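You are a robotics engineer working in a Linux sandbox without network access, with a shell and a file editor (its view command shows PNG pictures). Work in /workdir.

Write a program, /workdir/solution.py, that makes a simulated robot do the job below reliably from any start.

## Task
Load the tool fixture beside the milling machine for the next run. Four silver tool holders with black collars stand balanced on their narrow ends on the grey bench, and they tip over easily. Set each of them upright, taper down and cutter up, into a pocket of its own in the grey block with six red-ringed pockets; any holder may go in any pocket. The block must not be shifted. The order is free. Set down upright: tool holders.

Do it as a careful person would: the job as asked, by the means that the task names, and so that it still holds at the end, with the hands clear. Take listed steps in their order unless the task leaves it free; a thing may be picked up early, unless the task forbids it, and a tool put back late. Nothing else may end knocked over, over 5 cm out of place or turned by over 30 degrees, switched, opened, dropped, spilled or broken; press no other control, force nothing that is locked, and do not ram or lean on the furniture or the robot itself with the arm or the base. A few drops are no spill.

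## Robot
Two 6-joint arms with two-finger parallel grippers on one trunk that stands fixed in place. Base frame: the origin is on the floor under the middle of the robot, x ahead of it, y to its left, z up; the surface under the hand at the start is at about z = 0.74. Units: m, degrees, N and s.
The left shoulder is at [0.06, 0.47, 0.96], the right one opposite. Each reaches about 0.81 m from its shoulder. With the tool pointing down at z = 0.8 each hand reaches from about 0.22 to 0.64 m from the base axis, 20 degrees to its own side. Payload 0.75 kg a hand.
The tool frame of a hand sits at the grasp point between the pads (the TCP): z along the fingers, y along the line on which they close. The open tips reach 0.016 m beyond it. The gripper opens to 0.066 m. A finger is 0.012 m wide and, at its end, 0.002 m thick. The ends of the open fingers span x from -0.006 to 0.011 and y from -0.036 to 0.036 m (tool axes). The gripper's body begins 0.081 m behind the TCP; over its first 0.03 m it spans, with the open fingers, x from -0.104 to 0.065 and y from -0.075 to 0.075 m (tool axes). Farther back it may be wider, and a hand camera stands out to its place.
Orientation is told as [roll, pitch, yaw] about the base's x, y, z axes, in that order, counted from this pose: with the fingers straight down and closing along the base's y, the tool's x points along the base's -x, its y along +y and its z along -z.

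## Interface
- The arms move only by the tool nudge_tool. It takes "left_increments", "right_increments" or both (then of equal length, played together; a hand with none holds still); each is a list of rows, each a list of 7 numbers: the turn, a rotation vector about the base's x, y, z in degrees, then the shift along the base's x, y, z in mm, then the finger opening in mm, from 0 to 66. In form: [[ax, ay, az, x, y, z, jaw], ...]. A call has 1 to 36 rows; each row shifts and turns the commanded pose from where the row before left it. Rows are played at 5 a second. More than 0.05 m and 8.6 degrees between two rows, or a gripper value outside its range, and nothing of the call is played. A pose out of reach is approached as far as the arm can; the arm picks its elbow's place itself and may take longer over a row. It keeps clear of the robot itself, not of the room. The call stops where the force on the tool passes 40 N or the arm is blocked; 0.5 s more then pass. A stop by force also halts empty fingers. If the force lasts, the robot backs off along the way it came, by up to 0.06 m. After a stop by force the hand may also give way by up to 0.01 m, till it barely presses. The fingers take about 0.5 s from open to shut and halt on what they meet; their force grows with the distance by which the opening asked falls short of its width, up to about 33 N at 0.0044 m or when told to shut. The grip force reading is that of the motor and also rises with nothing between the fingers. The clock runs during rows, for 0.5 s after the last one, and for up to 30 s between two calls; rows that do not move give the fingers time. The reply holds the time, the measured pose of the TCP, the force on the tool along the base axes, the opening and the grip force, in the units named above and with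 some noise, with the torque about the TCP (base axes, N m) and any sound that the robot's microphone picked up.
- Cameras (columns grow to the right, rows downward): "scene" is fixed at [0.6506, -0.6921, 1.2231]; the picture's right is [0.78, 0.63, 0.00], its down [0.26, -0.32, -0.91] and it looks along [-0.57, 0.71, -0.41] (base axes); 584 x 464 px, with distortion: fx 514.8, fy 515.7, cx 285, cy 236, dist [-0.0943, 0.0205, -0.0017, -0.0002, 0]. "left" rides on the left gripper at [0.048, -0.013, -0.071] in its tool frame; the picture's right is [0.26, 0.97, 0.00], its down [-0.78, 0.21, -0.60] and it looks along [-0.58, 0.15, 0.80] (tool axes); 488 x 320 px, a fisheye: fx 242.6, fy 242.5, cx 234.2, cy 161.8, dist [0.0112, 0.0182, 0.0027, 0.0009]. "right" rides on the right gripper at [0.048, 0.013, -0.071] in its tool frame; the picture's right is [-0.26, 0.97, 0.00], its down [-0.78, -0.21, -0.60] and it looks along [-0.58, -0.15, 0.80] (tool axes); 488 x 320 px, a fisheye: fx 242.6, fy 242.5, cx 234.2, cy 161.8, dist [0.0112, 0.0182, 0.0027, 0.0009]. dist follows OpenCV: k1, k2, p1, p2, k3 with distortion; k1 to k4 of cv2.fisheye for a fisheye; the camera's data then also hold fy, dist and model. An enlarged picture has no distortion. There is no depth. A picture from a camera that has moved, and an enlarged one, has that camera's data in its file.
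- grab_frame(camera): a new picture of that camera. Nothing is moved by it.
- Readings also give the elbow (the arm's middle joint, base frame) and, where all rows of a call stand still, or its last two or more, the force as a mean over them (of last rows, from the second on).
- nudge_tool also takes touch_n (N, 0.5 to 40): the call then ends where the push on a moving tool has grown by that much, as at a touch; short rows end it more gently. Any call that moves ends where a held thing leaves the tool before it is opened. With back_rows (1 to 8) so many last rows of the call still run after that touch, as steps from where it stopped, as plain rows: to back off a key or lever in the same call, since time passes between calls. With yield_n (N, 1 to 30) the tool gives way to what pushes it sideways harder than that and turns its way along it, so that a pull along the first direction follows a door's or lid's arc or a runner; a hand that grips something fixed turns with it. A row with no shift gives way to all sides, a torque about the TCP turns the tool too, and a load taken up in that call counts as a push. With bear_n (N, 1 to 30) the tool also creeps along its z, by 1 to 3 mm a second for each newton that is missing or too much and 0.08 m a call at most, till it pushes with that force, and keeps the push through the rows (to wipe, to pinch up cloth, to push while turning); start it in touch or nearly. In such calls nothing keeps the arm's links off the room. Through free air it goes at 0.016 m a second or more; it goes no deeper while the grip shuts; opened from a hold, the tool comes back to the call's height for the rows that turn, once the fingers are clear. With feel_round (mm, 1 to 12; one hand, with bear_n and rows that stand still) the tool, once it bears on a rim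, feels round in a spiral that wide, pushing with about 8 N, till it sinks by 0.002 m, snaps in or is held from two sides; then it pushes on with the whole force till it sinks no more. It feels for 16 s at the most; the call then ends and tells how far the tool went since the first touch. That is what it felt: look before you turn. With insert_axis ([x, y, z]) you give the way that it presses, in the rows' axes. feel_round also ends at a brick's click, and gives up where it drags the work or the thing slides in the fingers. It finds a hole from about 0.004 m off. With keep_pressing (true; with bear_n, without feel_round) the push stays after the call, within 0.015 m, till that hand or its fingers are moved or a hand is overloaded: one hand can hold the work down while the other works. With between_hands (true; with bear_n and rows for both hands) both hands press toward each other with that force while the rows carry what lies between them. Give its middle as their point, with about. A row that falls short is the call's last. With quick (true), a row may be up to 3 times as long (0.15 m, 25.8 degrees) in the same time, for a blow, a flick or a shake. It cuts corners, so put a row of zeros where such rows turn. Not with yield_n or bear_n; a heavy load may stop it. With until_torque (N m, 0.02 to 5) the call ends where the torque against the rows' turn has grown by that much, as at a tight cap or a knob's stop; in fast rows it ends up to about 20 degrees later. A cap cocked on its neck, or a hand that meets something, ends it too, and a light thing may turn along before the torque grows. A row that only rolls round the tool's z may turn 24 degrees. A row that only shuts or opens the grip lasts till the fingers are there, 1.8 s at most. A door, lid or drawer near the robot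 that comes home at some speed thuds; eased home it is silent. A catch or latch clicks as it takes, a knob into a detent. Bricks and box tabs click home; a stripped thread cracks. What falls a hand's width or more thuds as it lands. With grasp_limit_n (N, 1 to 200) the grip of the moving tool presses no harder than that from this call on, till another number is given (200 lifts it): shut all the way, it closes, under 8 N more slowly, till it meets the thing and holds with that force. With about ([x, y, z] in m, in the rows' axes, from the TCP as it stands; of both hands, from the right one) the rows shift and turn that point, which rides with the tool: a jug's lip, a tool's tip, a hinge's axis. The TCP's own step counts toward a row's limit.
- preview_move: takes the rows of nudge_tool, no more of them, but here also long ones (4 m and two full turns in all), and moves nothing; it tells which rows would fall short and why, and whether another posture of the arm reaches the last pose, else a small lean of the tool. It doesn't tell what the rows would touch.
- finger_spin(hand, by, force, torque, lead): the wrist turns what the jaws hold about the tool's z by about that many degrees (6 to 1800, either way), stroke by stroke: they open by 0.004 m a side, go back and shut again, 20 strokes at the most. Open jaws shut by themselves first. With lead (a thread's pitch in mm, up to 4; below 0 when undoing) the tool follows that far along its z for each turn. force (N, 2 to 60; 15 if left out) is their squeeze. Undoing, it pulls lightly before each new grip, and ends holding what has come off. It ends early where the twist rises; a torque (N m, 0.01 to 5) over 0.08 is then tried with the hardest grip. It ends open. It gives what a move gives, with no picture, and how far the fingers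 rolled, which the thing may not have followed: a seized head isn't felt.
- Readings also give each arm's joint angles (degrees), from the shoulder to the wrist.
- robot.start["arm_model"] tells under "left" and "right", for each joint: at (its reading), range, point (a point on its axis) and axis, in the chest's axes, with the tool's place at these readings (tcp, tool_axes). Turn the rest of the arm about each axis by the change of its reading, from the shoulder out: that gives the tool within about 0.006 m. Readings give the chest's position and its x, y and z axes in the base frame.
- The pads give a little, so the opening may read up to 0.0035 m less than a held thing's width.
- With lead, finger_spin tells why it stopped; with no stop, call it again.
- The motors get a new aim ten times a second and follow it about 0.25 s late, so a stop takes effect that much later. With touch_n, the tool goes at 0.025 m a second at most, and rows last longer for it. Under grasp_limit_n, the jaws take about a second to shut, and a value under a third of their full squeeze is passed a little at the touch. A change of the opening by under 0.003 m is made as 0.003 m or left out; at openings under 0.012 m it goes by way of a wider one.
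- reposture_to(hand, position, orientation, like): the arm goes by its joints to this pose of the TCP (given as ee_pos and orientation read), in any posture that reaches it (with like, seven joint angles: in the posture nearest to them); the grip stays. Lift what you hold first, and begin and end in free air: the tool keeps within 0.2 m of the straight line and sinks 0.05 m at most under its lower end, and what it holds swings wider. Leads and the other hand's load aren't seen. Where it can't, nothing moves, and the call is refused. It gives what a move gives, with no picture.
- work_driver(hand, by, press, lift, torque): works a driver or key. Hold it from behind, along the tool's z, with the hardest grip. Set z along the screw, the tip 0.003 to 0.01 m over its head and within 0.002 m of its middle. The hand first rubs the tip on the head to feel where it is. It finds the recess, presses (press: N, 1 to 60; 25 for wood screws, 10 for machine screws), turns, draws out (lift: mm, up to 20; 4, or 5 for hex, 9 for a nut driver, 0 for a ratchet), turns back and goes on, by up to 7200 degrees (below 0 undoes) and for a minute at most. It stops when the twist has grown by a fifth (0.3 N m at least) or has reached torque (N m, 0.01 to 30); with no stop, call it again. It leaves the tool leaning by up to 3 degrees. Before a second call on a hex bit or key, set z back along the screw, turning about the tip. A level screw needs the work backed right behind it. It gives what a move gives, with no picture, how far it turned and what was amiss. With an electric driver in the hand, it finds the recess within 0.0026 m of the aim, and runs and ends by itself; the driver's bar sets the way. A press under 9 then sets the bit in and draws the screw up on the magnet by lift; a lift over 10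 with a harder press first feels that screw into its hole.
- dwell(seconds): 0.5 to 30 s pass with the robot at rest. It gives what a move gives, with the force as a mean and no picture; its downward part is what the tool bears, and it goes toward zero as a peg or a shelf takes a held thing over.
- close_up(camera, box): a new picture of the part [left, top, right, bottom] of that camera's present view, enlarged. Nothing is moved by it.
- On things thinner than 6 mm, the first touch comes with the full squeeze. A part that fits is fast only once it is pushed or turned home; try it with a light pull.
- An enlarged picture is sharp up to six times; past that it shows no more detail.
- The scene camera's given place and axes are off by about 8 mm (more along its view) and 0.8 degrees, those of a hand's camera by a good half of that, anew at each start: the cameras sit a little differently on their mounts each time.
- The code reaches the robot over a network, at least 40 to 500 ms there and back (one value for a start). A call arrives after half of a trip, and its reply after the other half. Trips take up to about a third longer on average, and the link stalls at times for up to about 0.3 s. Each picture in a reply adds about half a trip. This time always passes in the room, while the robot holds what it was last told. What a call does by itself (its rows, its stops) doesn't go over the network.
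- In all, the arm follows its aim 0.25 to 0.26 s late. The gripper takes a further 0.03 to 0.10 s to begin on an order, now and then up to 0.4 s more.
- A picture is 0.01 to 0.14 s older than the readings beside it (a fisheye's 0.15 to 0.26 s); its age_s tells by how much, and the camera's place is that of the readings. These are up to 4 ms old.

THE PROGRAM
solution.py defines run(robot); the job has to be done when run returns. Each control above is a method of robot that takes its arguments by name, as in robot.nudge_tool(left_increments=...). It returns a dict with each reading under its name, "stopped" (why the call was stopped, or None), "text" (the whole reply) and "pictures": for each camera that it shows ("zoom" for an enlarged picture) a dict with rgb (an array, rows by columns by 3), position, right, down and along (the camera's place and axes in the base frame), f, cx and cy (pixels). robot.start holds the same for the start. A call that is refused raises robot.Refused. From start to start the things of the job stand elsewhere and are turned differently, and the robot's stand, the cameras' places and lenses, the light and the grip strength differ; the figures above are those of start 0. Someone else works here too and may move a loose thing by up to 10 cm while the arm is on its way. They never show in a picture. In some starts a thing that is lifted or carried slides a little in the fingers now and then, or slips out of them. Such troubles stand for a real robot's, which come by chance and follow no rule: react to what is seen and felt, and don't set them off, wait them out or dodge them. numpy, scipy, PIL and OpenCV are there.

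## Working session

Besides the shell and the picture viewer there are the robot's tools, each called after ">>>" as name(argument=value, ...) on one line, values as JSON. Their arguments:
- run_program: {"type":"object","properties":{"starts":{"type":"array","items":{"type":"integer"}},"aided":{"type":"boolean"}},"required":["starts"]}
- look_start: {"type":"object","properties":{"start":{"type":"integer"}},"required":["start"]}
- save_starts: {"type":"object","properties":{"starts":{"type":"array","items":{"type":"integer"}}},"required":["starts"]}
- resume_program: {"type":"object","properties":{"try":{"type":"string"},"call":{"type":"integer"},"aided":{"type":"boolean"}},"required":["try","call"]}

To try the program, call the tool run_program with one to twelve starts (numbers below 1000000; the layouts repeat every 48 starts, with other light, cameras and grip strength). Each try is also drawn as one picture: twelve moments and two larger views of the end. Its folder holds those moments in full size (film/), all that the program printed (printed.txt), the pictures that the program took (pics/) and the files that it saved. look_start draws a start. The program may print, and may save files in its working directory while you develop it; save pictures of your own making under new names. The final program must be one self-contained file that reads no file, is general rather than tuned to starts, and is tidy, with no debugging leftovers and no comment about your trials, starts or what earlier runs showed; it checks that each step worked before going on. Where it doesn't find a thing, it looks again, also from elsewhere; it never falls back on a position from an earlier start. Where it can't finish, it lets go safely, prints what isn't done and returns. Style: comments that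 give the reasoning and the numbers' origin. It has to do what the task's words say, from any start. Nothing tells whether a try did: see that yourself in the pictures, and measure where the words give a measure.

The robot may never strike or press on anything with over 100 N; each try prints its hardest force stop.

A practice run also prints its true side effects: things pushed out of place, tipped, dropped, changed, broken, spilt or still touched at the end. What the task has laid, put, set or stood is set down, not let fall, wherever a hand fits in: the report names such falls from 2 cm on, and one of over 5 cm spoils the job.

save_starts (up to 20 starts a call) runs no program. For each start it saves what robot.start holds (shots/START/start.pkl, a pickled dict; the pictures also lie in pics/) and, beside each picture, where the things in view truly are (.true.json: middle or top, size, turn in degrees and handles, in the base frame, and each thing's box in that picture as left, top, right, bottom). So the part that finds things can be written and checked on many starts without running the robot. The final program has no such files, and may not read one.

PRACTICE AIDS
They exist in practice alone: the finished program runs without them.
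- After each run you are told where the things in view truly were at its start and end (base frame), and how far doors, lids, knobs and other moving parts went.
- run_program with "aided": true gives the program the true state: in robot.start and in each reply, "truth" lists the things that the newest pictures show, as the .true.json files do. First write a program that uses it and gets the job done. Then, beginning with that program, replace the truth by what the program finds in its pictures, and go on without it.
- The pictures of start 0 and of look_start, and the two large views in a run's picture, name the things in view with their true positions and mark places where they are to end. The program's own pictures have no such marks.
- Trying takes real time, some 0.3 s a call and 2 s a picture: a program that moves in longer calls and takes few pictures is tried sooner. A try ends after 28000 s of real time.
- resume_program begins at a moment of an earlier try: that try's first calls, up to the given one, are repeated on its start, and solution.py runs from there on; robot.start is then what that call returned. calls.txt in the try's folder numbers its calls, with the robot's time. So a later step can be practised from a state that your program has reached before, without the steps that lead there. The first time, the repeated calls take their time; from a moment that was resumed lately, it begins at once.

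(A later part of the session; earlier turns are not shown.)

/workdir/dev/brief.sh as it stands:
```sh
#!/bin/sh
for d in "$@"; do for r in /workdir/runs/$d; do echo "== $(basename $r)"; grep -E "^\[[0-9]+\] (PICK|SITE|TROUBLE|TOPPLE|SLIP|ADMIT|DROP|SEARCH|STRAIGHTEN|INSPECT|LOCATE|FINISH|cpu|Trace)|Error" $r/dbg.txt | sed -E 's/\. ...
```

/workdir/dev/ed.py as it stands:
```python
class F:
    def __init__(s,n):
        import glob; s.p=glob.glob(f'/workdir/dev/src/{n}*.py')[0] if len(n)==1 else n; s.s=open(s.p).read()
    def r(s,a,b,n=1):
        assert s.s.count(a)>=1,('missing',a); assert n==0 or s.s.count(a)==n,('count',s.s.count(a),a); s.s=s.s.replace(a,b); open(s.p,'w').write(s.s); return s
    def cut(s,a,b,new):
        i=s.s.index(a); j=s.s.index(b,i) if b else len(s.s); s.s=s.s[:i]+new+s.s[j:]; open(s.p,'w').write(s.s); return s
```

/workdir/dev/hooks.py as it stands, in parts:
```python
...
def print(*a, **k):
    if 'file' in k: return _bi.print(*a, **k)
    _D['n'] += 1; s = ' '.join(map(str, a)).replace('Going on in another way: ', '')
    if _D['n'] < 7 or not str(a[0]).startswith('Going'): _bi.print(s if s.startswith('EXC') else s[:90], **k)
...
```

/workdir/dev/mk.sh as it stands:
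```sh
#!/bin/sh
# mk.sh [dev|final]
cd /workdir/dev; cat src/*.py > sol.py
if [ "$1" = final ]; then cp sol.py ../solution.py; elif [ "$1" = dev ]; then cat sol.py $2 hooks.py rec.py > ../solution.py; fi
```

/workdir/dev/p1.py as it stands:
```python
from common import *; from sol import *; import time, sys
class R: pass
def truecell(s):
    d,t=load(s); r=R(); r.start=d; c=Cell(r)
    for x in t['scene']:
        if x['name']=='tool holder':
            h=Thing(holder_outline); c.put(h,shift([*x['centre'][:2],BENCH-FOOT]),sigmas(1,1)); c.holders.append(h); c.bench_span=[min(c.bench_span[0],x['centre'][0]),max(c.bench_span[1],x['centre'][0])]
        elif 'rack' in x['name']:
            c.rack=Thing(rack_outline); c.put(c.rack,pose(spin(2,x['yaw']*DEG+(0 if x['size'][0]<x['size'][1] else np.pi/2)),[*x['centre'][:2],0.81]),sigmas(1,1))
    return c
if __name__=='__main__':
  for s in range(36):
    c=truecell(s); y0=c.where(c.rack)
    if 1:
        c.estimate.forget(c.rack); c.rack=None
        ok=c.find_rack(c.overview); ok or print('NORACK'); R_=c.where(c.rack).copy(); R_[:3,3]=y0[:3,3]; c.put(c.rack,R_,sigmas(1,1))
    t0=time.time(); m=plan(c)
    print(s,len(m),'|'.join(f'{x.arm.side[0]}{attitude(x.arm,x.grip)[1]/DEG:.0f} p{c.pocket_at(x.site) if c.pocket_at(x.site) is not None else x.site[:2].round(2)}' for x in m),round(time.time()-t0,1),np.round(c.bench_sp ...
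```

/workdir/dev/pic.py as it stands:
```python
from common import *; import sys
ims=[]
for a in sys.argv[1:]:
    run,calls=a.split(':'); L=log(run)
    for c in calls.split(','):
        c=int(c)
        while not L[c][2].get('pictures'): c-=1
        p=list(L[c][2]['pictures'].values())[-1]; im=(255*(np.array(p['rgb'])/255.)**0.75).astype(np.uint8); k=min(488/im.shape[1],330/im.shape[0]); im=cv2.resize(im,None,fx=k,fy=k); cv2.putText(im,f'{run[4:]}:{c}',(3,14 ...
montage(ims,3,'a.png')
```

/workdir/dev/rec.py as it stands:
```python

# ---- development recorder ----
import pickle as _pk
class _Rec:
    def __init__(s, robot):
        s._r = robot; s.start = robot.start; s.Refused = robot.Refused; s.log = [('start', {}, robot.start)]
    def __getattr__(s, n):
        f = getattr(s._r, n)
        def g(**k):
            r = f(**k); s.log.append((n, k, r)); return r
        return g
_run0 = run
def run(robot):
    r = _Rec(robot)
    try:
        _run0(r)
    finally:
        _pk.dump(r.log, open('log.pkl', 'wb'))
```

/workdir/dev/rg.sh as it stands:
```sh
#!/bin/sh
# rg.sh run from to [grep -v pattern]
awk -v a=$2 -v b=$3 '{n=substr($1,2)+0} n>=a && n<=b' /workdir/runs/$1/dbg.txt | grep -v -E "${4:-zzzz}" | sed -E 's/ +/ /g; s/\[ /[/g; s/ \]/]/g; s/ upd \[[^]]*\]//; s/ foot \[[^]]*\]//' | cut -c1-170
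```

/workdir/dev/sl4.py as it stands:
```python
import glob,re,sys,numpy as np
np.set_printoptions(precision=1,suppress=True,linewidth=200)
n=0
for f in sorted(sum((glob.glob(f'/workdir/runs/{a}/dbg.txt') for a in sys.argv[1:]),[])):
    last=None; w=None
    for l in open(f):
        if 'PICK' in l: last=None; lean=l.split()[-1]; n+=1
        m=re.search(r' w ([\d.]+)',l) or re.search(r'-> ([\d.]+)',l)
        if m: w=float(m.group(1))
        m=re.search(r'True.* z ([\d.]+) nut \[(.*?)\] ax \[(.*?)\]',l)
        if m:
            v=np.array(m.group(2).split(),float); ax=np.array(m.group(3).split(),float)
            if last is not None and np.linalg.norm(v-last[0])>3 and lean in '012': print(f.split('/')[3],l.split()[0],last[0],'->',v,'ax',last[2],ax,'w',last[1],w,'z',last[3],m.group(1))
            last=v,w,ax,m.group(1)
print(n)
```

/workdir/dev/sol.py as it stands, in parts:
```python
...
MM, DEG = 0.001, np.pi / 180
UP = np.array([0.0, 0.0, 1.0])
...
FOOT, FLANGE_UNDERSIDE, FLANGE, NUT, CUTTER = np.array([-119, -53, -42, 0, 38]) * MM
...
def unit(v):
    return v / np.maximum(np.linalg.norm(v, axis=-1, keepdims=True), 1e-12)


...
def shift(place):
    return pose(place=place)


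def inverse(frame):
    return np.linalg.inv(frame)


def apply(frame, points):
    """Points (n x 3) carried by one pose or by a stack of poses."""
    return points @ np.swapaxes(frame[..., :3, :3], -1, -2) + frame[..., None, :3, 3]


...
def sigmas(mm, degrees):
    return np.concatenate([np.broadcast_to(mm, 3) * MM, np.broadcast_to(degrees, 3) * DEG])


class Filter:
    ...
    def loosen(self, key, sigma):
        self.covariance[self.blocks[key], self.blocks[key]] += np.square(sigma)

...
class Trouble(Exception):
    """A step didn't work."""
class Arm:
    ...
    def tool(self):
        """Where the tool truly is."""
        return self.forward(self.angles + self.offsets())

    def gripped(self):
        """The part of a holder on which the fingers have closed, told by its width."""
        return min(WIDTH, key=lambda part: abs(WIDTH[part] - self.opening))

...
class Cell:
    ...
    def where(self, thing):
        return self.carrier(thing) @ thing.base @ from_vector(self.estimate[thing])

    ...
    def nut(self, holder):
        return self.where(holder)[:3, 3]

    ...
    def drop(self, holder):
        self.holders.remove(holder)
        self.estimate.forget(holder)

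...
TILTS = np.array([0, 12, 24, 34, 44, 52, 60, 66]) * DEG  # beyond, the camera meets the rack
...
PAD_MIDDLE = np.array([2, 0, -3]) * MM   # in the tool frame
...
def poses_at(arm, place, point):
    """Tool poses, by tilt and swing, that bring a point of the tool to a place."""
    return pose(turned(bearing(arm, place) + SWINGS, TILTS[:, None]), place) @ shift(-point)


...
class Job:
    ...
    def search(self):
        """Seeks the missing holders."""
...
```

```bash
cd /workdir/dev; export OMP_NUM_THREADS=1 OPENBLAS_NUM_THREADS=1; cat > e6.py <<'E'
from ed import F
F('f').cut('''    """The same for taking an upright holder.''','''

def tightness''','''    """The same for taking an upright holder by its nut. Its axis runs through the fingertips,
    and they reach down to 5 mm over the flange, so that it can slide far before it is lost.
    At a large tilt they stay higher, or the nut would lie beside the pads."""
    depths = np.interp(TILTS, (24 * DEG, 52 * DEG), (18 * MM, 11 * MM))
    return shift(-UP * depths[:, None, None]) @ poses_at(arm, place, np.array([1.5, 0, 6]) * MM)
''')
F('e').r('''    def room_under(self, holder):''','''    def barely_held(self, holder):
        """Whether under half of the nut is left between the pads, which end 16 mm past the TCP."""
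        return (inverse(holder.arm.tool()) @ self.where(holder))[2, 3] > 16 * MM

    def room_under(self, holder):''')
F('g').r('''        urgent = arm.gripped() == CUTTER or self.setbacks > 3  # then it goes down close by
''','''        # One that has slid far isn't carried on: it is set down close by, and taken anew.
        urgent = arm.gripped() == CUTTER or cell.barely_held(holder) or self.setbacks > 3
''').r('''        if arm.opening < 0.5 * MM:  # the thinnest cutter reads 0.9 mm
            cell.drop(holder)
            self.target = arm.tool()
            raise Trouble("a holder has slipped out of the fingers")
''','').r('''            if not guesses:
''','''            if not guesses and arm.opening < 0.5 * MM:  # a thin cutter may read as little
                cell.drop(holder)
                self.target = arm.tool()
                raise Trouble("a holder has slipped out of the fingers")
            if not guesses:
''')
E
python e6.py; ./mk.sh; grep -n "def observe" -A28 src/g_job.py; python p1.py | cut -c1-80
```

```text
176:    def observe(self, holder):
177-        """Sees how a holder sits in the fingers, where it may have slid or swung.
178-        Returns what the same pictures tell of the rack, as see does."""
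179-        cell, arm = self.cell, holder.arm
180-        picture, enlarged, before = cell.take(arm.side), cell.enlarge(holder), cell.where(holder)
181-        # It sits as before, or has slid a little, or hangs from the pads at any angle.
182-        pads = apply(arm.tool(), PAD_MIDDLE[None])[0] - UP * 5 * MM
183-        axes = [unit(share * before[:3, 2] + (1 - share) * UP) for share in (0, 0.65, 0.35)]
184-        guesses = [(before[:3, 3], before[:3, 2], 8)] + [
185-            (pads - axis * arm.gripped(), axis, 12) for axis in axes]
186-        cell.estimate.loosen(holder, sigmas((0.7, 0.2, 0.7), (0.2, 0.7, 0)))
187-        while not any([cell.see(picture, holder), cell.see(enlarged, holder)]):
188-            if not guesses and arm.opening < 0.5 * MM:  # a thin cutter may read as little
189-                cell.drop(holder)
190-                self.target = arm.tool()
191-                raise Trouble("a holder has slipped out of the fingers")
192-            if not guesses:
193-                cell.put(holder, before, sigmas(3, (3, 3, 0)), arm)
194-                raise Trouble("the holder can't be seen in the fingers")
195-            nut, axis, loose = guesses.pop(0)
196-            cell.hold(holder, arm, nut, axis, sigmas((loose, 1, loose), (2, loose, 0)))
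197-        verdicts = [cell.see(picture, cell.rack), cell.see(enlarged, cell.rack)]
198-        return any(verdicts) or (False if False in verdicts else None)
199-
200-    def lay_down(self, holder):
201-        """Lays a holder that can't be set upright from its present grip on the bench."""
202-        cell, arm = self.cell, holder.arm
203-        self.lift(holder)
204-        bed, self.target = best_bed(cell, holder)
0 4 r24 p4|r12 p0|l24 p5|l24 p2 2.8 [0.22 0.43] rack
1 4 r12 p4|r24 p3|r24 p0|l24 p2 2.7 [0.25 0.43] rack
2 4 r12 p3|r12 p0|l34 p5|l24 p2 2.7 [0.23 0.45] rack
3 4 r12 p3|l24 p5|r24 p1|l34 p2 2.8 [0.22 0.43] rack
4 4 r24 p5|l44 p1|r12 p3|l34 p0 2.8 [0.27 0.51] rack
5 4 r12 p3|l34 p1|l24 p5|l12 p2 2.9 [0.23 0.43] rack
6 4 r12 p3|r24 p0|r44 p1|l34 p5 3.0 [0.24 0.46] rack
7 4 r34 p3|r12 p2|r34 p0|l34 p5 2.7 [0.24 0.46] rack
8 5 l34 p5|r12 p3|r12 p1|l44 p2|l34 p5 2.8 [0.28 0.48] rack
9 4 r12 p2|r34 p5|r34 p1|r12 p3 2.9 [0.27 0.43] over
10 4 r34 p5|l34 p1|r12 p3|l34 p0 3.0 [0.24 0.45] rack
11 4 r12 p3|l24 p1|l12 p5|l12 p2 2.7 [0.22 0.45] rack
12 4 r12 p3|r24 p4|r12 p2|r60 p0 2.9 [0.23 0.44] rack
13 5 r12 p3|r24 p0|l34 p2|r12 p5|l34 p2 2.6 [0.3  0.47] rack
14 4 l34 p5|r24 p4|r12 p0|l24 p2 2.6 [0.26 0.46] rack
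15 5 l34 p2|r12 p4|r12 p0|l52 p5|l34 p2 3.0 [0.24 0.46] rack
16 4 r12 p4|r24 p3|l24 p2|r34 p0 2.7 [0.22 0.43] rack
17 5 l34 p2|r12 p4|r12 p3|r34 p0|l34 p2 2.8 [0.31 0.43] rack
18 4 r24 p4|l24 p5|r12 p0|l24 p2 2.8 [0.22 0.43] rack
19 4 r12 p4|r24 p3|r12 p0|l60 p2 3.0 [0.28 0.47] rack
20 5 r12 p3|r12 p5|r24 p2|l12 p[0.37 0.01]|r24 p0 2.8 [0.26 0.43] rack
21 4 r12 p3|r24 p0|l34 p5|l24 p2 2.7 [0.28 0.47] rack
22 4 l24 p5|r24 p3|r12 p0|l24 p2 2.4 [0.28 0.45] rack
23 5 l44 p5|r12 p3|r12 p2|r34 p0|l44 p5 2.8 [0.31 0.5 ] rack
24 5 r12 p5|r24 p3|r24 p0|l12 p[0.34 0.01]|r12 p2 2.9 [0.27 0.43] rack
25 4 r12 p4|r34 p3|l44 p2|r34 p0 3.1 [0.23 0.43] rack
26 4 r24 p5|r12 p3|l34 p0|l34 p2 2.8 [0.28 0.46] rack
27 4 r12 p4|r44 p3|l44 p1|l24 p2 2.7 [0.28 0.52] rack
28 5 r12 p4|r24 p3|l44 p2|r12 p0|l44 p2 2.9 [0.3  0.47] rack
29 6 r24 p2|l24 p[0.4  0.01]|r24 p5|l24 p[0.4  0.01]|r24 p1|r12 p3 3.0 [0.34 0.5
30 4 r12 p3|r24 p0|l34 p5|l24 p2 2.7 [0.27 0.43] rack
31 4 l34 p5|r24 p4|r12 p0|l24 p2 2.6 [0.25 0.43] rack
32 4 r12 p3|r24 p0|r44 p1|l66 p5 2.8 [0.32 0.49] rack
33 4 r12 p3|l34 p1|l24 p5|l12 p2 2.8 [0.22 0.43] rack
34 5 r34 p2|r12 p4|l12 p[0.34 0.01]|r24 p3|l44 p0 2.7 [0.23 0.45] rack
35 4 r24 p5|l34 p1|l24 p0|r12 p3 2.7 [0.27 0.43] rack
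```

```bash
cd /workdir/dev; cat > e7.py <<'E'
from ed import F
F('g').cut('''        # It sits as before, or has slid a little''','''        cell.estimate.loosen(holder, sigmas((0.7''','''        # It sits as before, or has slid a little, or hangs at any angle from the pads or tips.
        pads, guesses = apply(arm.tool(), PAD_MIDDLE[None])[0], [(before[:3, 3], before[:3, 2], 8)]
        for upright, lower in ((1, 5 * MM), (1, 20 * MM), (0.35, 5 * MM), (0.65, 5 * MM)):
            axis = unit(upright * UP + (1 - upright) * before[:3, 2])
            guesses.append((pads - UP * lower - axis * arm.gripped(), axis, 12))
''')
E
python e7.py; ./mk.sh dev
```

```text
(no output)
```

>>> run_program(starts=[60,72,76,78,80,20,115,111,102,99,130,106], aided=true)

```text
start 60: the program ran to its end; ended at 312 s after 171 calls; force stops 0; side effects: none; picture: runs/023_start60/film.png
truly, at the start (base frame, m): tool holder middle [0.437, 0.086, 0.821], turned 100.0 degrees; tool holder rack middle [0.381, -0.265, 0.775], turned 77.0 degrees; tool holder middle [0.422, -0.446, 0.821], turned -178.0 degrees; tool holder middle [0.233, -0.056, 0.821], turned -32.0 degrees; tool holder middle [0.254, 0.11, 0.821], turned 78.0 degrees; aluminium blank middle [0.6, -0.553, 0.758], turned -91.0 degrees
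truly, at the end (base frame, m): tool holder middle [0.389, -0.231, 0.825], turned 11.0 degrees; tool holder rack middle [0.381, -0.265, 0.775], turned 77.0 degrees; tool holder middle [0.457, -0.246, 0.825], turned -172.0 degrees; tool holder middle [0.305, -0.284, 0.825], turned -29.0 degrees; tool holder middle [0.442, -0.314, 0.825], turned 70.0 degrees
truly, parts that move: vice screw turns from 0 (shut) to -720 (open) degrees: -0 at the start, -0 to -0 on the way, -0 at the end; rack clear button slides from 0 (shut) to 3 (open) mm: -0 at the start, -0 to -0 on the way, -0 at the end; rack count button slides from 0 (shut) to 3 (open) mm: -0 at the start, -0 to -0 on the way, -0 at the end
All holders sit upright in their pockets.

start 72: the program ran to its end; ended at 336 s after 204 calls; force stops 0; side effects: none; picture: runs/023_start72/film.png
truly, at the start (base frame, m): tool holder middle [0.37, 0.034, 0.821], turned -90.0 degrees; tool holder rack middle [0.39, -0.274, 0.775], turned -143.0 degrees; tool holder middle [0.431, -0.497, 0.821], turned -46.0 degrees; tool holder middle [0.269, 0.091, 0.821], turned -58.0 degrees; tool holder middle [0.413, 0.255, 0.821], turned -57.0 degrees
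truly, at the end (base frame, m): tool holder middle [0.461, -0.308, 0.825], turned -86.0 degrees; tool holder rack middle [0.39, -0.274, 0.775], turned -143.0 degrees; tool holder middle [0.375, -0.197, 0.825], turned 3.0 degrees; tool holder middle [0.405, -0.351, 0.825], turned -66.0 degrees; tool holder middle [0.32, -0.24, 0.825], turned -82.0 degrees; fixture pallet middle [0.644, 0.489, 1.309], turned -90.0 degrees; aluminium blank middle [0.644, 0.489, 1.351], turned -90.0 degrees
truly, parts that move: vice jaw slides from 0 (shut) to 8 (open) mm: 0 at the start, 0 to 0 on the way, 0 at the end; vice screw turns from 0 (shut) to -720 (open) degrees: -0 at the start, -0 to -0 on the way, -0 at the end; rack clear button slides from 0 (shut) to 3 (open) mm: -0 at the start, -0 to -0 on the way, -0 at the end; rack count button slides from 0 (shut) to 3 (open) mm: -0 at the start, -0 to -0 on the way, -0 at the end
All holders sit upright in their pockets.

start 76: the program ran to its end; ended at 472 s after 243 calls; force stops 0; side effects: none; picture: runs/023_start76/film.png
truly, at the start (base frame, m): tool holder middle [0.473, 0.076, 0.821], turned -108.0 degrees; tool holder rack middle [0.442, -0.158, 0.775], turned -169.0 degrees; tool holder middle [0.457, -0.395, 0.821], turned 164.0 degrees; tool holder middle [0.299, 0.048, 0.821], turned 121.0 degrees; tool holder middle [0.404, 0.152, 0.821], turned -167.0 degrees
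truly, at the end (base frame, m): tool holder middle [0.394, -0.097, 0.825], turned -160.0 degrees; tool holder rack middle [0.442, -0.158, 0.775], turned -169.0 degrees; tool holder middle [0.477, -0.151, 0.825], turned -175.0 degrees; tool holder middle [0.49, -0.22, 0.825], turned 126.0 degrees; tool holder middle [0.421, -0.233, 0.825], turned -133.0 degrees
truly, parts that move: vice jaw slides from 0 (shut) to 8 (open) mm: 0 at the start, 0 to 0 on the way, 0 at the end; vice screw turns from 0 (shut) to -720 (open) degrees: -0 at the start, -0 to -0 on the way, -0 at the end; rack clear button slides from 0 (shut) to 3 (open) mm: -0 at the start, -0 to -0 on the way, -0 at the end
All holders sit upright in their pockets.

start 78: the program ran to its end; ended at 334 s after 207 calls; force stops 0; side effects: none; picture: runs/023_start78/film.png
truly, at the start (base frame, m): tool holder middle [0.424, 0.111, 0.821], turned 83.0 degrees; tool holder rack middle [0.369, -0.122, 0.775], turned 174.0 degrees; tool holder middle [0.409, -0.418, 0.821], turned 159.0 degrees; tool holder middle [0.274, 0.038, 0.821], turned -168.0 degrees; tool holder middle [0.41, 0.219, 0.821], turned 81.0 degrees
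truly, at the end (base frame, m): tool holder middle [0.342, -0.049, 0.825], turned 67.0 degrees; tool holder rack middle [0.369, -0.122, 0.775], turned 174.0 degrees; tool holder middle [0.396, -0.195, 0.825], turned -175.0 degrees; tool holder middle [0.327, -0.188, 0.825], turned 123.0 degrees; tool holder middle [0.412, -0.056, 0.825], turned 95.0 degrees; fixture pallet middle [0.644, 0.539, 1.309], turned -90.0 degrees; vice jaw middle [0.404, -0.73, 0.806], slid to 0.0 (shut 0.0, open 0.008); vice screw middle [0.428, -0.73, 0.789], turned to -0.0 degrees (shut 0.0, open -720.0); fixture pallet middle [0.37, -0.73, 0.774], turned -90.0 degrees
truly, parts that move: vice jaw slides from 0 (shut) to 8 (open) mm: 0 at the start, 0 to 0 on the way, 0 at the end; vice screw turns from 0 (shut) to -720 (open) degrees: -0 at the start, -0 to -0 on the way, -0 at the end; rack clear button slides from 0 (shut) to 3 (open) mm: -0 at the start, -0 to -0 on the way, -0 at the end
All holders sit upright in their pockets.

start 80: the program ran to its end; ended at 375 s after 218 calls; force stops 0; side effects: none; picture: runs/023_start80/film.png
truly, at the start (base frame, m): tool holder middle [0.489, 0.018, 0.821], turned 4.0 degrees; tool holder rack middle [0.396, -0.205, 0.775], turned -122.0 degrees; tool holder middle [0.424, -0.438, 0.821], turned -151.0 degrees; tool holder middle [0.323, 0.076, 0.821], turned -46.0 degrees; tool holder middle [0.472, 0.3, 0.821], turned -127.0 degrees
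truly, at the end (base frame, m): tool holder middle [0.415, -0.175, 0.825], turned -45.0 degrees; tool holder rack middle [0.396, -0.205, 0.775], turned -122.0 degrees; tool holder middle [0.318, -0.198, 0.825], turned -120.0 degrees; tool holder middle [0.474, -0.212, 0.825], turned -98.0 degrees; tool holder middle [0.437, -0.271, 0.825], turned -123.0 degrees; vice jaw middle [0.454, -0.73, 0.806], slid to 0.0 (shut 0.0, open 0.008)
truly, parts that move: vice jaw slides from 0 (shut) to 8 (open) mm: 0 at the start, 0 to 0 on the way, 0 at the end; vice screw turns from 0 (shut) to -720 (open) degrees: -0 at the start, -0 to -0 on the way, -0 at the end; rack clear button slides from 0 (shut) to 3 (open) mm: -0 at the start, -0 to -0 on the way, -0 at the end
All holders sit upright in their pockets.

start 20: the program ran to its end; ended at 397 s after 200 calls; force stops 0; side effects: none; picture: runs/023_start20/film.png
truly, at the start (base frame, m): tool holder middle [0.333, -0.006, 0.821], turned -1.0 degrees; tool holder rack middle [0.352, -0.279, 0.775], turned 65.0 degrees; tool holder middle [0.413, -0.471, 0.821], turned 30.0 degrees; tool holder middle [0.262, 0.107, 0.821], turned 79.0 degrees; tool holder middle [0.39, 0.194, 0.821], turned -169.0 degrees
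truly, at the end (base frame, m): tool holder middle [0.304, -0.217, 0.825], turned -34.0 degrees; tool holder rack middle [0.352, -0.279, 0.775], turned 65.0 degrees; tool holder middle [0.43, -0.277, 0.825], turned 98.0 degrees; tool holder middle [0.4, -0.34, 0.825], turned 71.0 degrees; tool holder middle [0.274, -0.28, 0.825], turned -154.0 degrees
truly, parts that move: vice screw turns from 0 (shut) to -720 (open) degrees: -0 at the start, -0 to -0 on the way, -0 at the end; rack clear button slides from 0 (shut) to 3 (open) mm: -0 at the start, -0 to -0 on the way, -0 at the end
All holders sit upright in their pockets.

start 115: the program ran to its end; ended at 283 s after 166 calls; force stops 0; side effects: none; picture: runs/023_start115/film.png
truly, at the start (base frame, m): tool holder middle [0.43, -0.027, 0.821], turned -115.0 degrees; tool holder rack middle [0.43, -0.18, 0.775], turned 0.0 degrees; tool holder middle [0.473, -0.343, 0.821], turned -74.0 degrees; tool holder middle [0.278, -0.01, 0.821], turned 47.0 degrees; tool holder middle [0.463, 0.155, 0.821], turned 71.0 degrees
truly, at the end (base frame, m): tool holder middle [0.465, -0.11, 0.825], turned -143.0 degrees; tool holder rack middle [0.43, -0.18, 0.775], turned 0.0 degrees; tool holder middle [0.465, -0.25, 0.825], turned -111.0 degrees; tool holder middle [0.395, -0.25, 0.825], turned -14.0 degrees; tool holder middle [0.395, -0.11, 0.825], turned 101.0 degrees; fixture pallet middle [0.694, 0.489, 1.309], turned -90.0 degrees
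truly, parts that move: rack clear button slides from 0 (shut) to 3 (open) mm: -0 at the start, -0 to -0 on the way, -0 at the end; vice screw turns from 0 (shut) to -720 (open) degrees: -0 at the start, -0 to -0 on the way, -0 at the end
All holders sit upright in their pockets.

start 111: the program ran to its end; ended at 438 s after 214 calls; force stops 0; side effects: none; picture: runs/023_start111/film.png
truly, at the start (base frame, m): tool holder middle [0.462, 0.111, 0.821], turned 120.0 degrees; tool holder rack middle [0.401, -0.138, 0.775], turned 175.0 degrees; tool holder middle [0.324, -0.323, 0.821], turned -139.0 degrees; tool holder middle [0.235, 0.17, 0.821], turned 30.0 degrees; tool holder middle [0.452, 0.234, 0.821], turned -139.0 degrees
truly, at the end (base frame, m): tool holder middle [0.372, -0.066, 0.825], turned 82.0 degrees; tool holder rack middle [0.401, -0.138, 0.775], turned 175.0 degrees; tool holder middle [0.361, -0.205, 0.825], turned -135.0 degrees; tool holder middle [0.436, -0.141, 0.825], turned -34.0 degrees; tool holder middle [0.442, -0.071, 0.825], turned -129.0 degrees; vice jaw middle [0.404, -0.73, 0.806], slid to 0.0 (shut 0.0, open 0.008); vice screw middle [0.427, -0.73, 0.789], turned to -0.0 degrees (shut 0.0, open -720.0); fixture pallet middle [0.37, -0.73, 0.774], turned -90.0 degrees
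truly, parts that move: vice jaw slides from 0 (shut) to 8 (open) mm: 0 at the start, 0 to 0 on the way, 0 at the end; vice screw turns from 0 (shut) to -720 (open) degrees: -0 at the start, -0 to -0 on the way, -0 at the end; rack clear button slides from 0 (shut) to 3 (open) mm: -0 at the start, -0 to -0 on the way, -0 at the end
All holders sit upright in their pockets.

start 102: the program ran to its end; ended at 286 s after 166 calls; force stops 0; side effects: none; picture: runs/023_start102/film.png
truly, at the start (base frame, m): tool holder middle [0.418, 0.069, 0.821], turned 173.0 degrees; tool holder rack middle [0.366, -0.16, 0.775], turned -112.0 degrees; tool holder middle [0.465, -0.38, 0.821], turned -162.0 degrees; tool holder middle [0.244, 0.117, 0.821], turned -117.0 degrees; tool holder middle [0.333, 0.213, 0.821], turned -59.0 degrees
truly, at the end (base frame, m): tool holder middle [0.353, -0.193, 0.825], turned 109.0 degrees; tool holder rack middle [0.366, -0.16, 0.775], turned -112.0 degrees; tool holder middle [0.444, -0.154, 0.825], turned -128.0 degrees; tool holder middle [0.417, -0.219, 0.825], turned -116.0 degrees; tool holder middle [0.315, -0.102, 0.825], turned -35.0 degrees; vice jaw middle [0.404, -0.73, 0.806], slid to 0.0 (shut 0.0, open 0.008); vice screw middle [0.427, -0.73, 0.789], turned to -0.0 degrees (shut 0.0, open -720.0); fixture pallet middle [0.37, -0.73, 0.774], turned -90.0 degrees
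truly, parts that move: vice jaw slides from 0 (shut) to 8 (open) mm: 0 at the start, 0 to 0 on the way, 0 at the end; vice screw turns from 0 (shut) to -720 (open) degrees: -0 at the start, -0 to -0 on the way, -0 at the end; rack clear button slides from 0 (shut) to 3 (open) mm: -0 at the start, -0 to -0 on the way, -0 at the end; rack count button slides from 0 (shut) to 3 (open) mm: -0 at the start, -0 to -0 on the way, -0 at the end
All holders sit upright in their pockets.

start 99: the program ran to its end; ended at 280 s after 164 calls; force stops 0; side effects: none; picture: runs/023_start99/film.png
truly, at the start (base frame, m): tool holder middle [0.385, 0.095, 0.821], turned -36.0 degrees; tool holder rack middle [0.305, -0.154, 0.775], turned 14.0 degrees; tool holder middle [0.341, -0.34, 0.821], turned -119.0 degrees; tool holder middle [0.225, 0.11, 0.821], turned 154.0 degrees; tool holder middle [0.343, 0.296, 0.821], turned -117.0 degrees; aluminium blank middle [0.6, -0.503, 0.758], turned -90.0 degrees; vice jaw middle [0.404, -0.73, 0.806], slid to 0.0 (shut 0.0, open 0.008); vice screw middle [0.428, -0.73, 0.789], turned to -0.0 degrees (shut 0.0, open -720.0); parts tray middle [0.6, -0.56, 0.751], turned -90.0 degrees; aluminium blank middle [0.6, -0.615, 0.758], turned -89.0 degrees; fixture pallet middle [0.37, -0.73, 0.774], turned -90.0 degrees
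truly, at the end (base frame, m): tool holder middle [0.254, -0.095, 0.825], turned 2.0 degrees; tool holder rack middle [0.305, -0.154, 0.775], turned 14.0 degrees; tool holder middle [0.339, -0.146, 0.825], turned -95.0 degrees; tool holder middle [0.288, -0.231, 0.825], turned -173.0 degrees; tool holder middle [0.322, -0.077, 0.825], turned -99.0 degrees; vice jaw middle [0.404, -0.73, 0.806], slid to 0.0 (shut 0.0, open 0.008); vice screw middle [0.428, -0.73, 0.789], turned to -0.0 degrees (shut 0.0, open -720.0); fixture pallet middle [0.37, -0.73, 0.774], turned -90.0 degrees
truly, parts that move: vice jaw slides from 0 (shut) to 8 (open) mm: 0 at the start, 0 to 0 on the way, 0 at the end; vice screw turns from 0 (shut) to -720 (open) degrees: -0 at the start, -0 to -0 on the way, -0 at the end
All holders sit upright in their pockets.

start 130: the program ran to its end; ended at 429 s after 237 calls; force stops 0; side effects: none; picture: runs/023_start130/film.png
truly, at the start (base frame, m): tool holder middle [0.451, 0.04, 0.821], turned -174.0 degrees; tool holder rack middle [0.385, -0.15, 0.775], turned -73.0 degrees; tool holder middle [0.396, -0.352, 0.821], turned -147.0 degrees; tool holder middle [0.361, 0.128, 0.821], turned 118.0 degrees; tool holder middle [0.232, 0.176, 0.821], turned 172.0 degrees
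truly, at the end (base frame, m): tool holder middle [0.462, -0.163, 0.825], turned 121.0 degrees; tool holder rack middle [0.385, -0.15, 0.775], turned -73.0 degrees; tool holder middle [0.328, -0.203, 0.825], turned -121.0 degrees; tool holder middle [0.375, -0.117, 0.825], turned 86.0 degrees; tool holder middle [0.308, -0.137, 0.825], turned -156.0 degrees; vice jaw middle [0.404, -0.73, 0.806], slid to 0.0 (shut 0.0, open 0.008); vice screw middle [0.427, -0.73, 0.789], turned to -0.0 degrees (shut 0.0, open -720.0); fixture pallet middle [0.37, -0.73, 0.774], turned -90.0 degrees
truly, parts that move: vice screw turns from 0 (shut) to -720 (open) degrees: -0 at the start, -0 to -0 on the way, -0 at the end; vice jaw slides from 0 (shut) to 8 (open) mm: 0 at the start, 0 to 0 on the way, 0 at the end; rack clear button slides from 0 (shut) to 3 (open) mm: -0 at the start, -0 to -0 on the way, -0 at the end
the left arm was stopped: stopped in row 26 (left hand): the held thing left the tool; the
a holder has slipped out of the fingers.
All holders sit upright in their pockets.

start 106: the program ran to its end; ended at 347 s after 164 calls; force stops 0; side effects: none; picture: runs/023_start106/film.png
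truly, at the start (base frame, m): tool holder middle [0.447, 0.21, 0.821], turned -138.0 degrees; tool holder rack middle [0.386, -0.106, 0.775], turned -73.0 degrees; tool holder middle [0.347, -0.3, 0.821], turned -53.0 degrees; tool holder middle [0.245, 0.177, 0.821], turned 54.0 degrees; tool holder middle [0.321, 0.096, 0.821], turned 161.0 degrees
truly, at the end (base frame, m): tool holder middle [0.309, -0.093, 0.825], turned 179.0 degrees; tool holder rack middle [0.386, -0.106, 0.775], turned -73.0 degrees; tool holder middle [0.33, -0.16, 0.825], turned -44.0 degrees; tool holder middle [0.375, -0.073, 0.825], turned 92.0 degrees; tool holder middle [0.463, -0.119, 0.825], turned 87.0 degrees; vice jaw middle [0.404, -0.73, 0.806], slid to 0.0 (shut 0.0, open 0.008); vice screw middle [0.428, -0.73, 0.789], turned to -0.0 degrees (shut 0.0, open -720.0); fixture pallet middle [0.37, -0.73, 0.774], turned -90.0 degrees
truly, parts that move: vice jaw slides from 0 (shut) to 8 (open) mm: 0 at the start, 0 to 0 on the way, 0 at the end; vice screw turns from 0 (shut) to -720 (open) degrees: -0 at the start, -0 to -0 on the way, -0 at the end
All holders sit upright in their pockets.
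```

```bash
cd /workdir/dev; python sl4.py '023*'; python sl2.py '023*'; ./brief.sh 023_start76 023_start130; grep -h -E "grip . 0 ->" ../runs/023*/dbg.txt | awk '{printf "%s ",$6}'; echo; python - <<'E'
import glob,re,numpy as np
# height of the lowest fingertip corner over the flange at the first look after closing
v=[]
for f in glob.glob('/workdir/runs/023*/dbg.txt'):
    g=False
    for l in open(f):
        if re.search(r'grip . 0 -> 3',l): g=True
        m=re.search(r'True.* nut \[(.*?)\] ax \[(.*?)\]',l)
        if g and m:
            n=np.array(m.group(1).split(),float); t=-np.radians(float(m.group(2).split()[0])); g=False
            v.append((round(np.degrees(t)),round(35-((10-n[0])*np.sin(t)+(16-n[2])*np.cos(t)),1)))
print([(a,float(b)) for a,b in sorted(v)])
E
```

```text
023_start102 [73] [-6.2 -0.2 -7. ] -> [-3.1  0.1 -5.4] ax [-34.1  -0.4] [-33.4  -0. ] w 31.0 31.0 z 0.74 0.818
023_start111 [113] [-8.  -0.1 -3.7] -> [6.8 0.  9.8] ax [-44.1  -0.1] [-44.9   1.3] w 31.4 31.4 z 0.74 0.803
023_start130 [108] [-5.7  0.3 -2.2] -> [0.3 0.1 0.4] ax [-43.4  -0.4] [-43.5   0.2] w 31.6 31.6 z 0.816 0.822
023_start130 [182] [-5.5  0.3 -0.9] -> [9.1 0.3 8.2] ax [-52.3  -0.4] [-53.1  -0.9] w 31.2 30.8 z 0.74 0.808
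023_start130 [217] [-5.2  0.9  2.5] -> [-2.1  0.7  3.8] ax [-52.5   0.4] [-52.2   0.2] w 31.2 31.2 z 0.823 0.782
023_start76 [147] [ -4.2   0.1 -13.4] -> [ 2.5  0.2 15.2] ax [-11.8   0.2] [-12.4  -0.1] w 31.2 31.0 z 0.744 0.796
023_start76 [221] [-6.8  0.2 -3.2] -> [-3.   0.1 -0.4] ax [-43.9  -0.4] [-43.7  -0.2] w 31.2 31.0 z 0.827 0.821
023_start78 [35] [ -3.5  -0.3 -12.4] -> [ 8.6 -0.3 18.6] ax [-11.6  -0. ] [-11.    0.4] w 31.2 31.2 z 0.74 0.791
023_start78 [70] [ -0.6  -0.3 -11.8] -> [ 0.7 -0.2 -7.9] ax [-12.4  -0.4] [-12.7  -0.3] w 31.2 31.2 z 0.826 0.82
023_start78 [144] [-6.5  0.5 -6. ] -> [ 5.8  0.3 10.3] ax [-34.1   1. ] [-35.1   0.7] w 31.4 31.4 z 0.74 0.804
023_start80 [117] [ -5.2   0.1 -11.4] -> [2.1 0.  4.3] ax [-23.7  -0.4] [-23.1   0.6] w 31.3 31.3 z 0.74 0.802
023_start80 [120] [2.1 0.  4.3] -> [7.2 0.2 4.8] ax [-23.1   0.6] [-23.5   0.9] w 31.3 31.3 z 0.802 0.823
57
023_start130 186 tilt 50 hand [ 11.  -6. 170.] w0 31.2 w 0.0 N 32.7 25.1 thud (array([-1., -0.,  0.]), 0, 312)
== 023_start76
[19] PICK h0 right [0 12 0] open 66 at [456 -396 858] lean 0;[33] SITE (array([475.6, -151.4, 863]), 4, 37) wanted
[53] PICK h1 right [10 24 0] open 66 at [298 50 858] lean 0;[69] SITE (array([489.7, -219.4, 863]), 3, 80) wanted
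[90] PICK h3 left [-40 44 0 ] open 66 at [404 155 859 ] lean 0;[107] SITE (array([394.3, -95.3, 863]), 2, -59) wanted
[129] PICK h3 right [-50 12 0] open 52 at [393 -95 863] lean 1;[147] SITE (array([393.3, -94.9, 863]), 2, -2) OTHER
[165] PICK h3 right [-50 12 0] open 52 at [393 -94 863] lean 0;[183] SITE (array([420.2, -232.4, 863]), 0, 13) wanted
[202] PICK h2 left [40 44 0 ] open 66 at [471 77 859] lean 0;[218] SITE (array([393.2, -95 , 863]), 2, -59) wanted;[239] INSPECT;[242] FINISH;[243] cpu 52 clock 471.8;
== 023_start130
[21] PICK h0 right [10 44 0] open 66 at [451 43 859 ] lean 0;[38] SITE (array([463.2, -161.5, 862]), 5, -3) wanted
[57] PICK h1 right [0 12 0] open 66 at [397 -350 859] lean 0;[71] SITE (array([329 , -202.1, 863 ]), 3, 45) wanted
[89] PICK h3 left [-40 44 0 ] open 66 at [229 179 859] lean 0;[105] SITE (array([308.8, -135 , 863]), 0, -68) wanted
[130] PICK h2 left [-40 52 0 ] open 66 at [360 132 859] lean 0;[145] SITE (array([400., 220., 859]), None, -6) OTHER
[165] PICK h2 left [30 52 0 ] open 66 at [400 220 858] lean 0;[182] SITE (array([400., 220., 859]), None, -66) OTHER;[186] TROUBLE the left arm was stopped: stopped in row 26 (left hand): the held thing left the tool; the commanded pose is now the;[189] DROP [398 223 970];[189] TROUBLE a holder has slipped out of the fingers;[191] SEARCH;[193] ADMIT [397 222 859 ] lean 0
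[193] PICK h3 left [30 52 0 ] open 66 at [397 222 859 ] lean 0;[210] SITE (array([375.7, -113.7, 863]), 1, -82) wanted;[231] INSPECT;[236] FINISH;[237] cpu 57 clock 429.0;
31.2 31.0 31.5 31.5 31.2 31.5 31.2 31.2 31.5 31.2 31.4 31.4 31.2 31.2 31.5 31.2 31.5 30.8 31.2 31.6 31.6 31.2 0.0 31.2 31.4 31.0 31.2 31.4 31.4 31.3 31.3 31.3 31.1 31.2 31.5 31.2 31.5 31.2 31.5 31.5 31.5 31.2 31.0 31.2 31.2 31.2 31.4 31.4 31.2 31.6 31.6 31.3 31.6 31.3 31.0 31.0 31.0 31.4 
[(12, 2.4), (12, 2.5), (12, 3.2), (12, 3.4), (12, 3.6), (12, 3.6), (12, 3.6), (12, 3.7), (12, 3.7), (12, 4.1), (12, 4.2), (12, 4.8), (12, 5.0), (12, 5.0), (12, 5.3), (12, 5.3), (12, 5.4), (12, 5.5), (12, 5.6), (12, 5.7), (13, 3.0), (13, 6.8), (24, 2.8), (24, 2.9), (24, 3.1), (24, 3.2), (24, 3.7), (24, 3.8), (24, 3.9), (24, 4.3), (24, 4.4), (24, 4.8), (24, 5.1), (24, 5.4), (25, 4.7), (25, 9.3), (34, 3.8), (34, 5.7), (34, 6.0), (34, 6.4), (34, 7.6), (34, 7.6), (34, 9.8), (35, 7.0), (35, 8.2), (44, 6.6), (44, 6.9), (44, 7.6), (44, 7.8), (44, 8.1), (44, 9.5), (44, 9.5), (52, 11.9), (52, 12.2), (53, 12.3), (60, 12.1), (60, 14.4)]
```

```bash
cd /workdir/dev; ./rg.sh 023_start130 140 146 rack; ./rg.sh 023_start130 177 191 rack; ./rg.sh 023_start130 205 222 rack;  python pic.py 023_start130:179,181,182,184,185,189
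```

```text
[140] grip l 0 -> 31.6 N 32.2
[142] see l h2 True 130/0.99/0.94 sur 0.0 err [-1. 4.4 -0.] tilt 1/1.1 z 0.74 nut [-5.2 0.3 -1.6] ax [-52.2 1.4]
[142] see sz h2 True 183/0.93/0.76 sur 0.0 err [-0.7 4.5 -0.] tilt 1/1.0 z 0.74 nut [-5. 0.6 -1.6] ax [-52.2 1.4]
[143] move l to [361.4 134.1 940.] miss [2.1 0. 1.3] 0.6deg F [1.3 -0.9 -14.4] w 31.2 el 107 t 268.0
[145] see l h2 True 126/0.94/0.95 sur 0.0 err [0.5 4.1 -0.7] tilt 1/0.8 z 0.828 nut [-4.6 0.5 -1.9] ax [-51.8 1.3]
[145] see sz h2 True 171/0.87/0.86 sur 0.0 err [0.3 4.1 -0.3] tilt 1/0.8 z 0.828 nut [-4.9 0.4 -2.1] ax [-51.7 1.2]
[145] SITE (array([400., 220., 859.]), None, -6) OTHER
[146] move l to [398.6 219.9 939.8] miss [-0.9 0.8 -0.2] 0.9deg F [1.4 0. 1.7] w 31.2 el 118 t 276.5
[177] grip l 0 -> 31.2 N 32.7
[179] see l h2 True 127/0.94/0.95 sur 0.0 err [-2. 4.5 0.3] tilt 0/0.4 z 0.74 nut [-5.4 0.3 -1.2] ax [-52.5 -0.4]
[179] see sz h2 True 179/0.91/0.76 sur 0.0 err [-1.5 4.6 0.2] tilt 0/0.4 z 0.74 nut [-5.5 0.3 -0.9] ax [-52.3 -0.4]
[180] move l to [395.8 220.2 940.1] miss [0.2 1.1 -0.4] 0.5deg F [2.2 -0.2 -14.6] w 30.8 el 119 t 324.9
[182] see l h2 None 127/0.26/0.53 sur 0.0 err [2. 2.6 17.5] tilt 1/0.4 z 0.808 nut [-5.5 0.3 -0.9] ax [-52.3 -0.4]
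[182] see sz h2 False 165/0.21/0.46 sur 0.0 err [2. 2.6 17.5] tilt 1/0.4 z 0.808 nut [-5.5 0.3 -0.9] ax [-52.3 -0.4]
[182] see l h2 True 100/0.96/0.95 sur 0.0 err [-0.3 3.1 0.3] tilt 1/1.1 z 0.808 nut [9.1 0.3 8.2] ax [-53.1 -0.9]
[182] see sz h2 True 177/0.81/0.72 sur 0.0 err [-0.3 3.2 0.5] tilt 1/1.1 z 0.808 nut [9.1 0.3 8.] ax [-53. -0.9]
[182] SITE (array([400., 220., 859.]), None, -66) OTHER
[183] move l to [396.3 221.3 957.1] miss [0.5 0.3 0.6] 0.3deg F [1.8 -0.5 -12.9] w 30.8 el 117 t 328.7
[185] see l h2 True 100/0.95/0.94 sur 0.0 err [-0.4 3.4 1.] tilt 1/1.1 z 0.827 nut [9.2 0.3 8.1] ax [-53.1 -0.9]
[185] see sz h2 True 169/0.92/0.92 sur 0.0 err [-0.5 3.4 1.] tilt 1/1.1 z 0.827 nut [9.2 0.3 8.] ax [-53.1 -1.]
[186] TROUBLE the left arm was stopped: stopped in row 26 (left hand): the held thing left the tool; the commanded pose is now the measured one
[186] move l to [399.6 220.8 957.2] miss [0.9 0.2 55.3] 6.9deg F [1.2 0.6 2.3] w 0.0 el 114 t 335.9
[187] grip l 0 -> 0.0 N 25.4
[189] see l h2 False 87/0.07/0.20 sur 0.0 err [1.9 3.7 142.4] tilt 0/0.5 z 0.74 nut [9.2 0.3 8.] ax [-53.1 -1.]
[189] see sz h2 False 185/0.04/0.07 sur 0.0 err [1.9 3.7 142.4] tilt 0/0.5 z 0.74 nut [9.2 0.3 8.] ax [-53.1 -1.]
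[189] see l h2 None 79/0.35/0.52 sur 0.0 err [1.4 3.4 142.4] tilt 0/0.5 z 0.74 nut [9.2 0.3 8.] ax [-53.1 -0.]
[189] see sz h2 False 183/0.07/0.22 sur 0.0 err [1.4 3.4 142.4] tilt 0/0.5 z 0.74 nut [9.2 0.3 8.] ax [-53.1 -0.]
[189] see l h2 None 101/0.28/0.43 sur 0.0 err [-1.1 7.3 111.8] tilt 0/0.5 z 0.74 nut [36.5 0.4 22.7] ax [-53.2 -0.]
[189] see sz h2 False 174/0.11/0.29 sur 0.0 err [-1.1 7.3 111.8] tilt 0/0.5 z 0.74 nut [36.5 0.4 22.7] ax [-53.2 -0.]
[189] see l h2 False 117/0.13/0.21 sur 0.0 err [-1.1 7.3 96.8] tilt 0/0.5 z 0.74 nut [48.5 0.5 31.7] ax [-53.2 -0.]
[189] see sz h2 False 189/0.08/0.28 sur 0.0 err [-1.1 7.3 96.8] tilt 0/0.5 z 0.74 nut [48.5 0.5 31.7] ax [-53.2 -0.]
[189] see l h2 None 83/0.35/0.56 sur 0.0 err [-0.9 7.3 111.8] tilt 0/0.5 z 0.74 nut [36.4 0.6 22.8] ax [-53.1 -0.]
[189] see sz h2 False 174/0.14/0.27 sur 0.0 err [-0.9 7.3 111.8] tilt 0/0.5 z 0.74 nut [36.4 0.6 22.8] ax [-53.1 -0.]
[189] see l h2 None 79/0.29/0.57 sur 0.0 err [-1. 7.3 111.8] tilt 0/0.5 z 0.74 nut [36.4 0.5 22.8] ax [-53.2 -0.]
[189] see sz h2 False 174/0.10/0.28 sur 0.0 err [-1. 7.3 111.8] tilt 0/0.5 z 0.74 nut [36.4 0.5 22.8] ax [-53.2 -0.]
[189] DROP [398.3 223.5 970.8]
[189] TROUBLE a holder has slipped out of the fingers
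[190] grip l 52 -> 51.9 N 0.1
[191] grip l 66 -> 65.9 N 0.0
[191] SEARCH cpu 49
[205] grip l 0 -> 31.2 N 32.4
[207] see l h3 True 131/0.95/0.95 sur 0.0 err [-1.6 4.4 0.1] tilt 0/0.4 z 0.74 nut [-6.7 0.4 -0.2] ax [-52.3 0.4]
[207] see sz h3 True 182/0.92/0.78 sur 0.0 err [-1.2 4.4 0.1] tilt 0/0.2 z 0.74 nut [-6.8 0.4 -0.1] ax [-52.1 0.3]
[208] move l to [393.7 221.6 939.6] miss [1.1 0.8 -0.7] 0.7deg F [2.8 -0.4 -13.7] w 31.2 el 119 t 376.8
[210] see l h3 True 131/0.97/0.95 sur 0.0 err [0.4 3.5 0.2] tilt 0/0.4 z 0.825 nut [-6.7 0.4 -0.2] ax [-52.1 0.4]
[210] see sz h3 True 167/0.81/0.89 sur 0.0 err [0.2 3.5 0.3] tilt 0/0.5 z 0.825 nut [-6.7 0.4 -0.3] ax [-52.2 0.4]
[210] SITE (array([375.7, -113.7, 863.1]), 1, -82) wanted
[211] move l to [374.7 -109.9 939.5] miss [-4.4 -1.1 2.8] 0.6deg F [-9.1 13.1 -1.8] w 31.2 el 61 t 383.8
[213] see l h3 True 129/0.65/0.66 sur 0.0 err [-0.1 3.3 5.2] tilt 0/0.3 z 0.823 nut [-5.8 0.4 0.9] ax [-52.4 0.2]
[213] see sz h3 True 183/0.91/0.71 sur 0.0 err [0.8 2.3 3.1] tilt 0/0.4 z 0.823 nut [-5.2 0.9 2.5] ax [-52.5 0.4]
[214] move l to [374.2 -108.7 942.4] miss [1.3 0.6 -1.1] 0.2deg F [12.3 -18.6 -9.5] w 31.2 el 61 t 386.6
[215] move l to [374.2 -108.7 900.5] miss [-0.2 0.5 0.7] 0.4deg F [1.7 -1.2 1.9] w 31.2 el 64 t 389.7
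[217] see l h3 True 121/0.96/0.90 sur 0.0 err [0.6 2.6 0.6] tilt 1/0.7 z 0.782 nut [-2.1 0.7 3.8] ax [-52.2 0.2]
[217] see sz h3 True 182/0.92/0.82 sur 0.0 err [0.7 2.5 0.4] tilt 1/0.7 z 0.782 nut [-2. 0.7 3.9] ax [-52.2 0.2]
[218] move l to [374.4 -109.4 904.] miss [1.3 1.5 -1.] 0.4deg F [-13.1 16.5 -1.5] w 31.2 el 63 t 391.7
[219] move l to [374.4 -109.4 904.] miss [-0.3 -0.3 -0.2] 0.1deg F [-12.3 15.5 -0.4] w 31.2 el 63 t 392.8
[220] move l to [374.4 -109.4 878.] miss [0.8 0. -0.3] 0.3deg F [1.1 -0.7 1.3] w 31.2 el 64 t 394.9
[222] see l h3 True 121/0.98/0.94 sur 0.0 err [0.5 3.2 -0.3] tilt 0/0.3 z 0.758 nut [-1.1 0.6 4.2] ax [-52.3 0.2]
[222] see sz h3 True 177/0.83/0.81 sur 0.0 err [0.4 3.3 -0.1] tilt 0/0.3 z 0.758 nut [-1.1 0.6 4.1] ax [-52.2 0.2]
```

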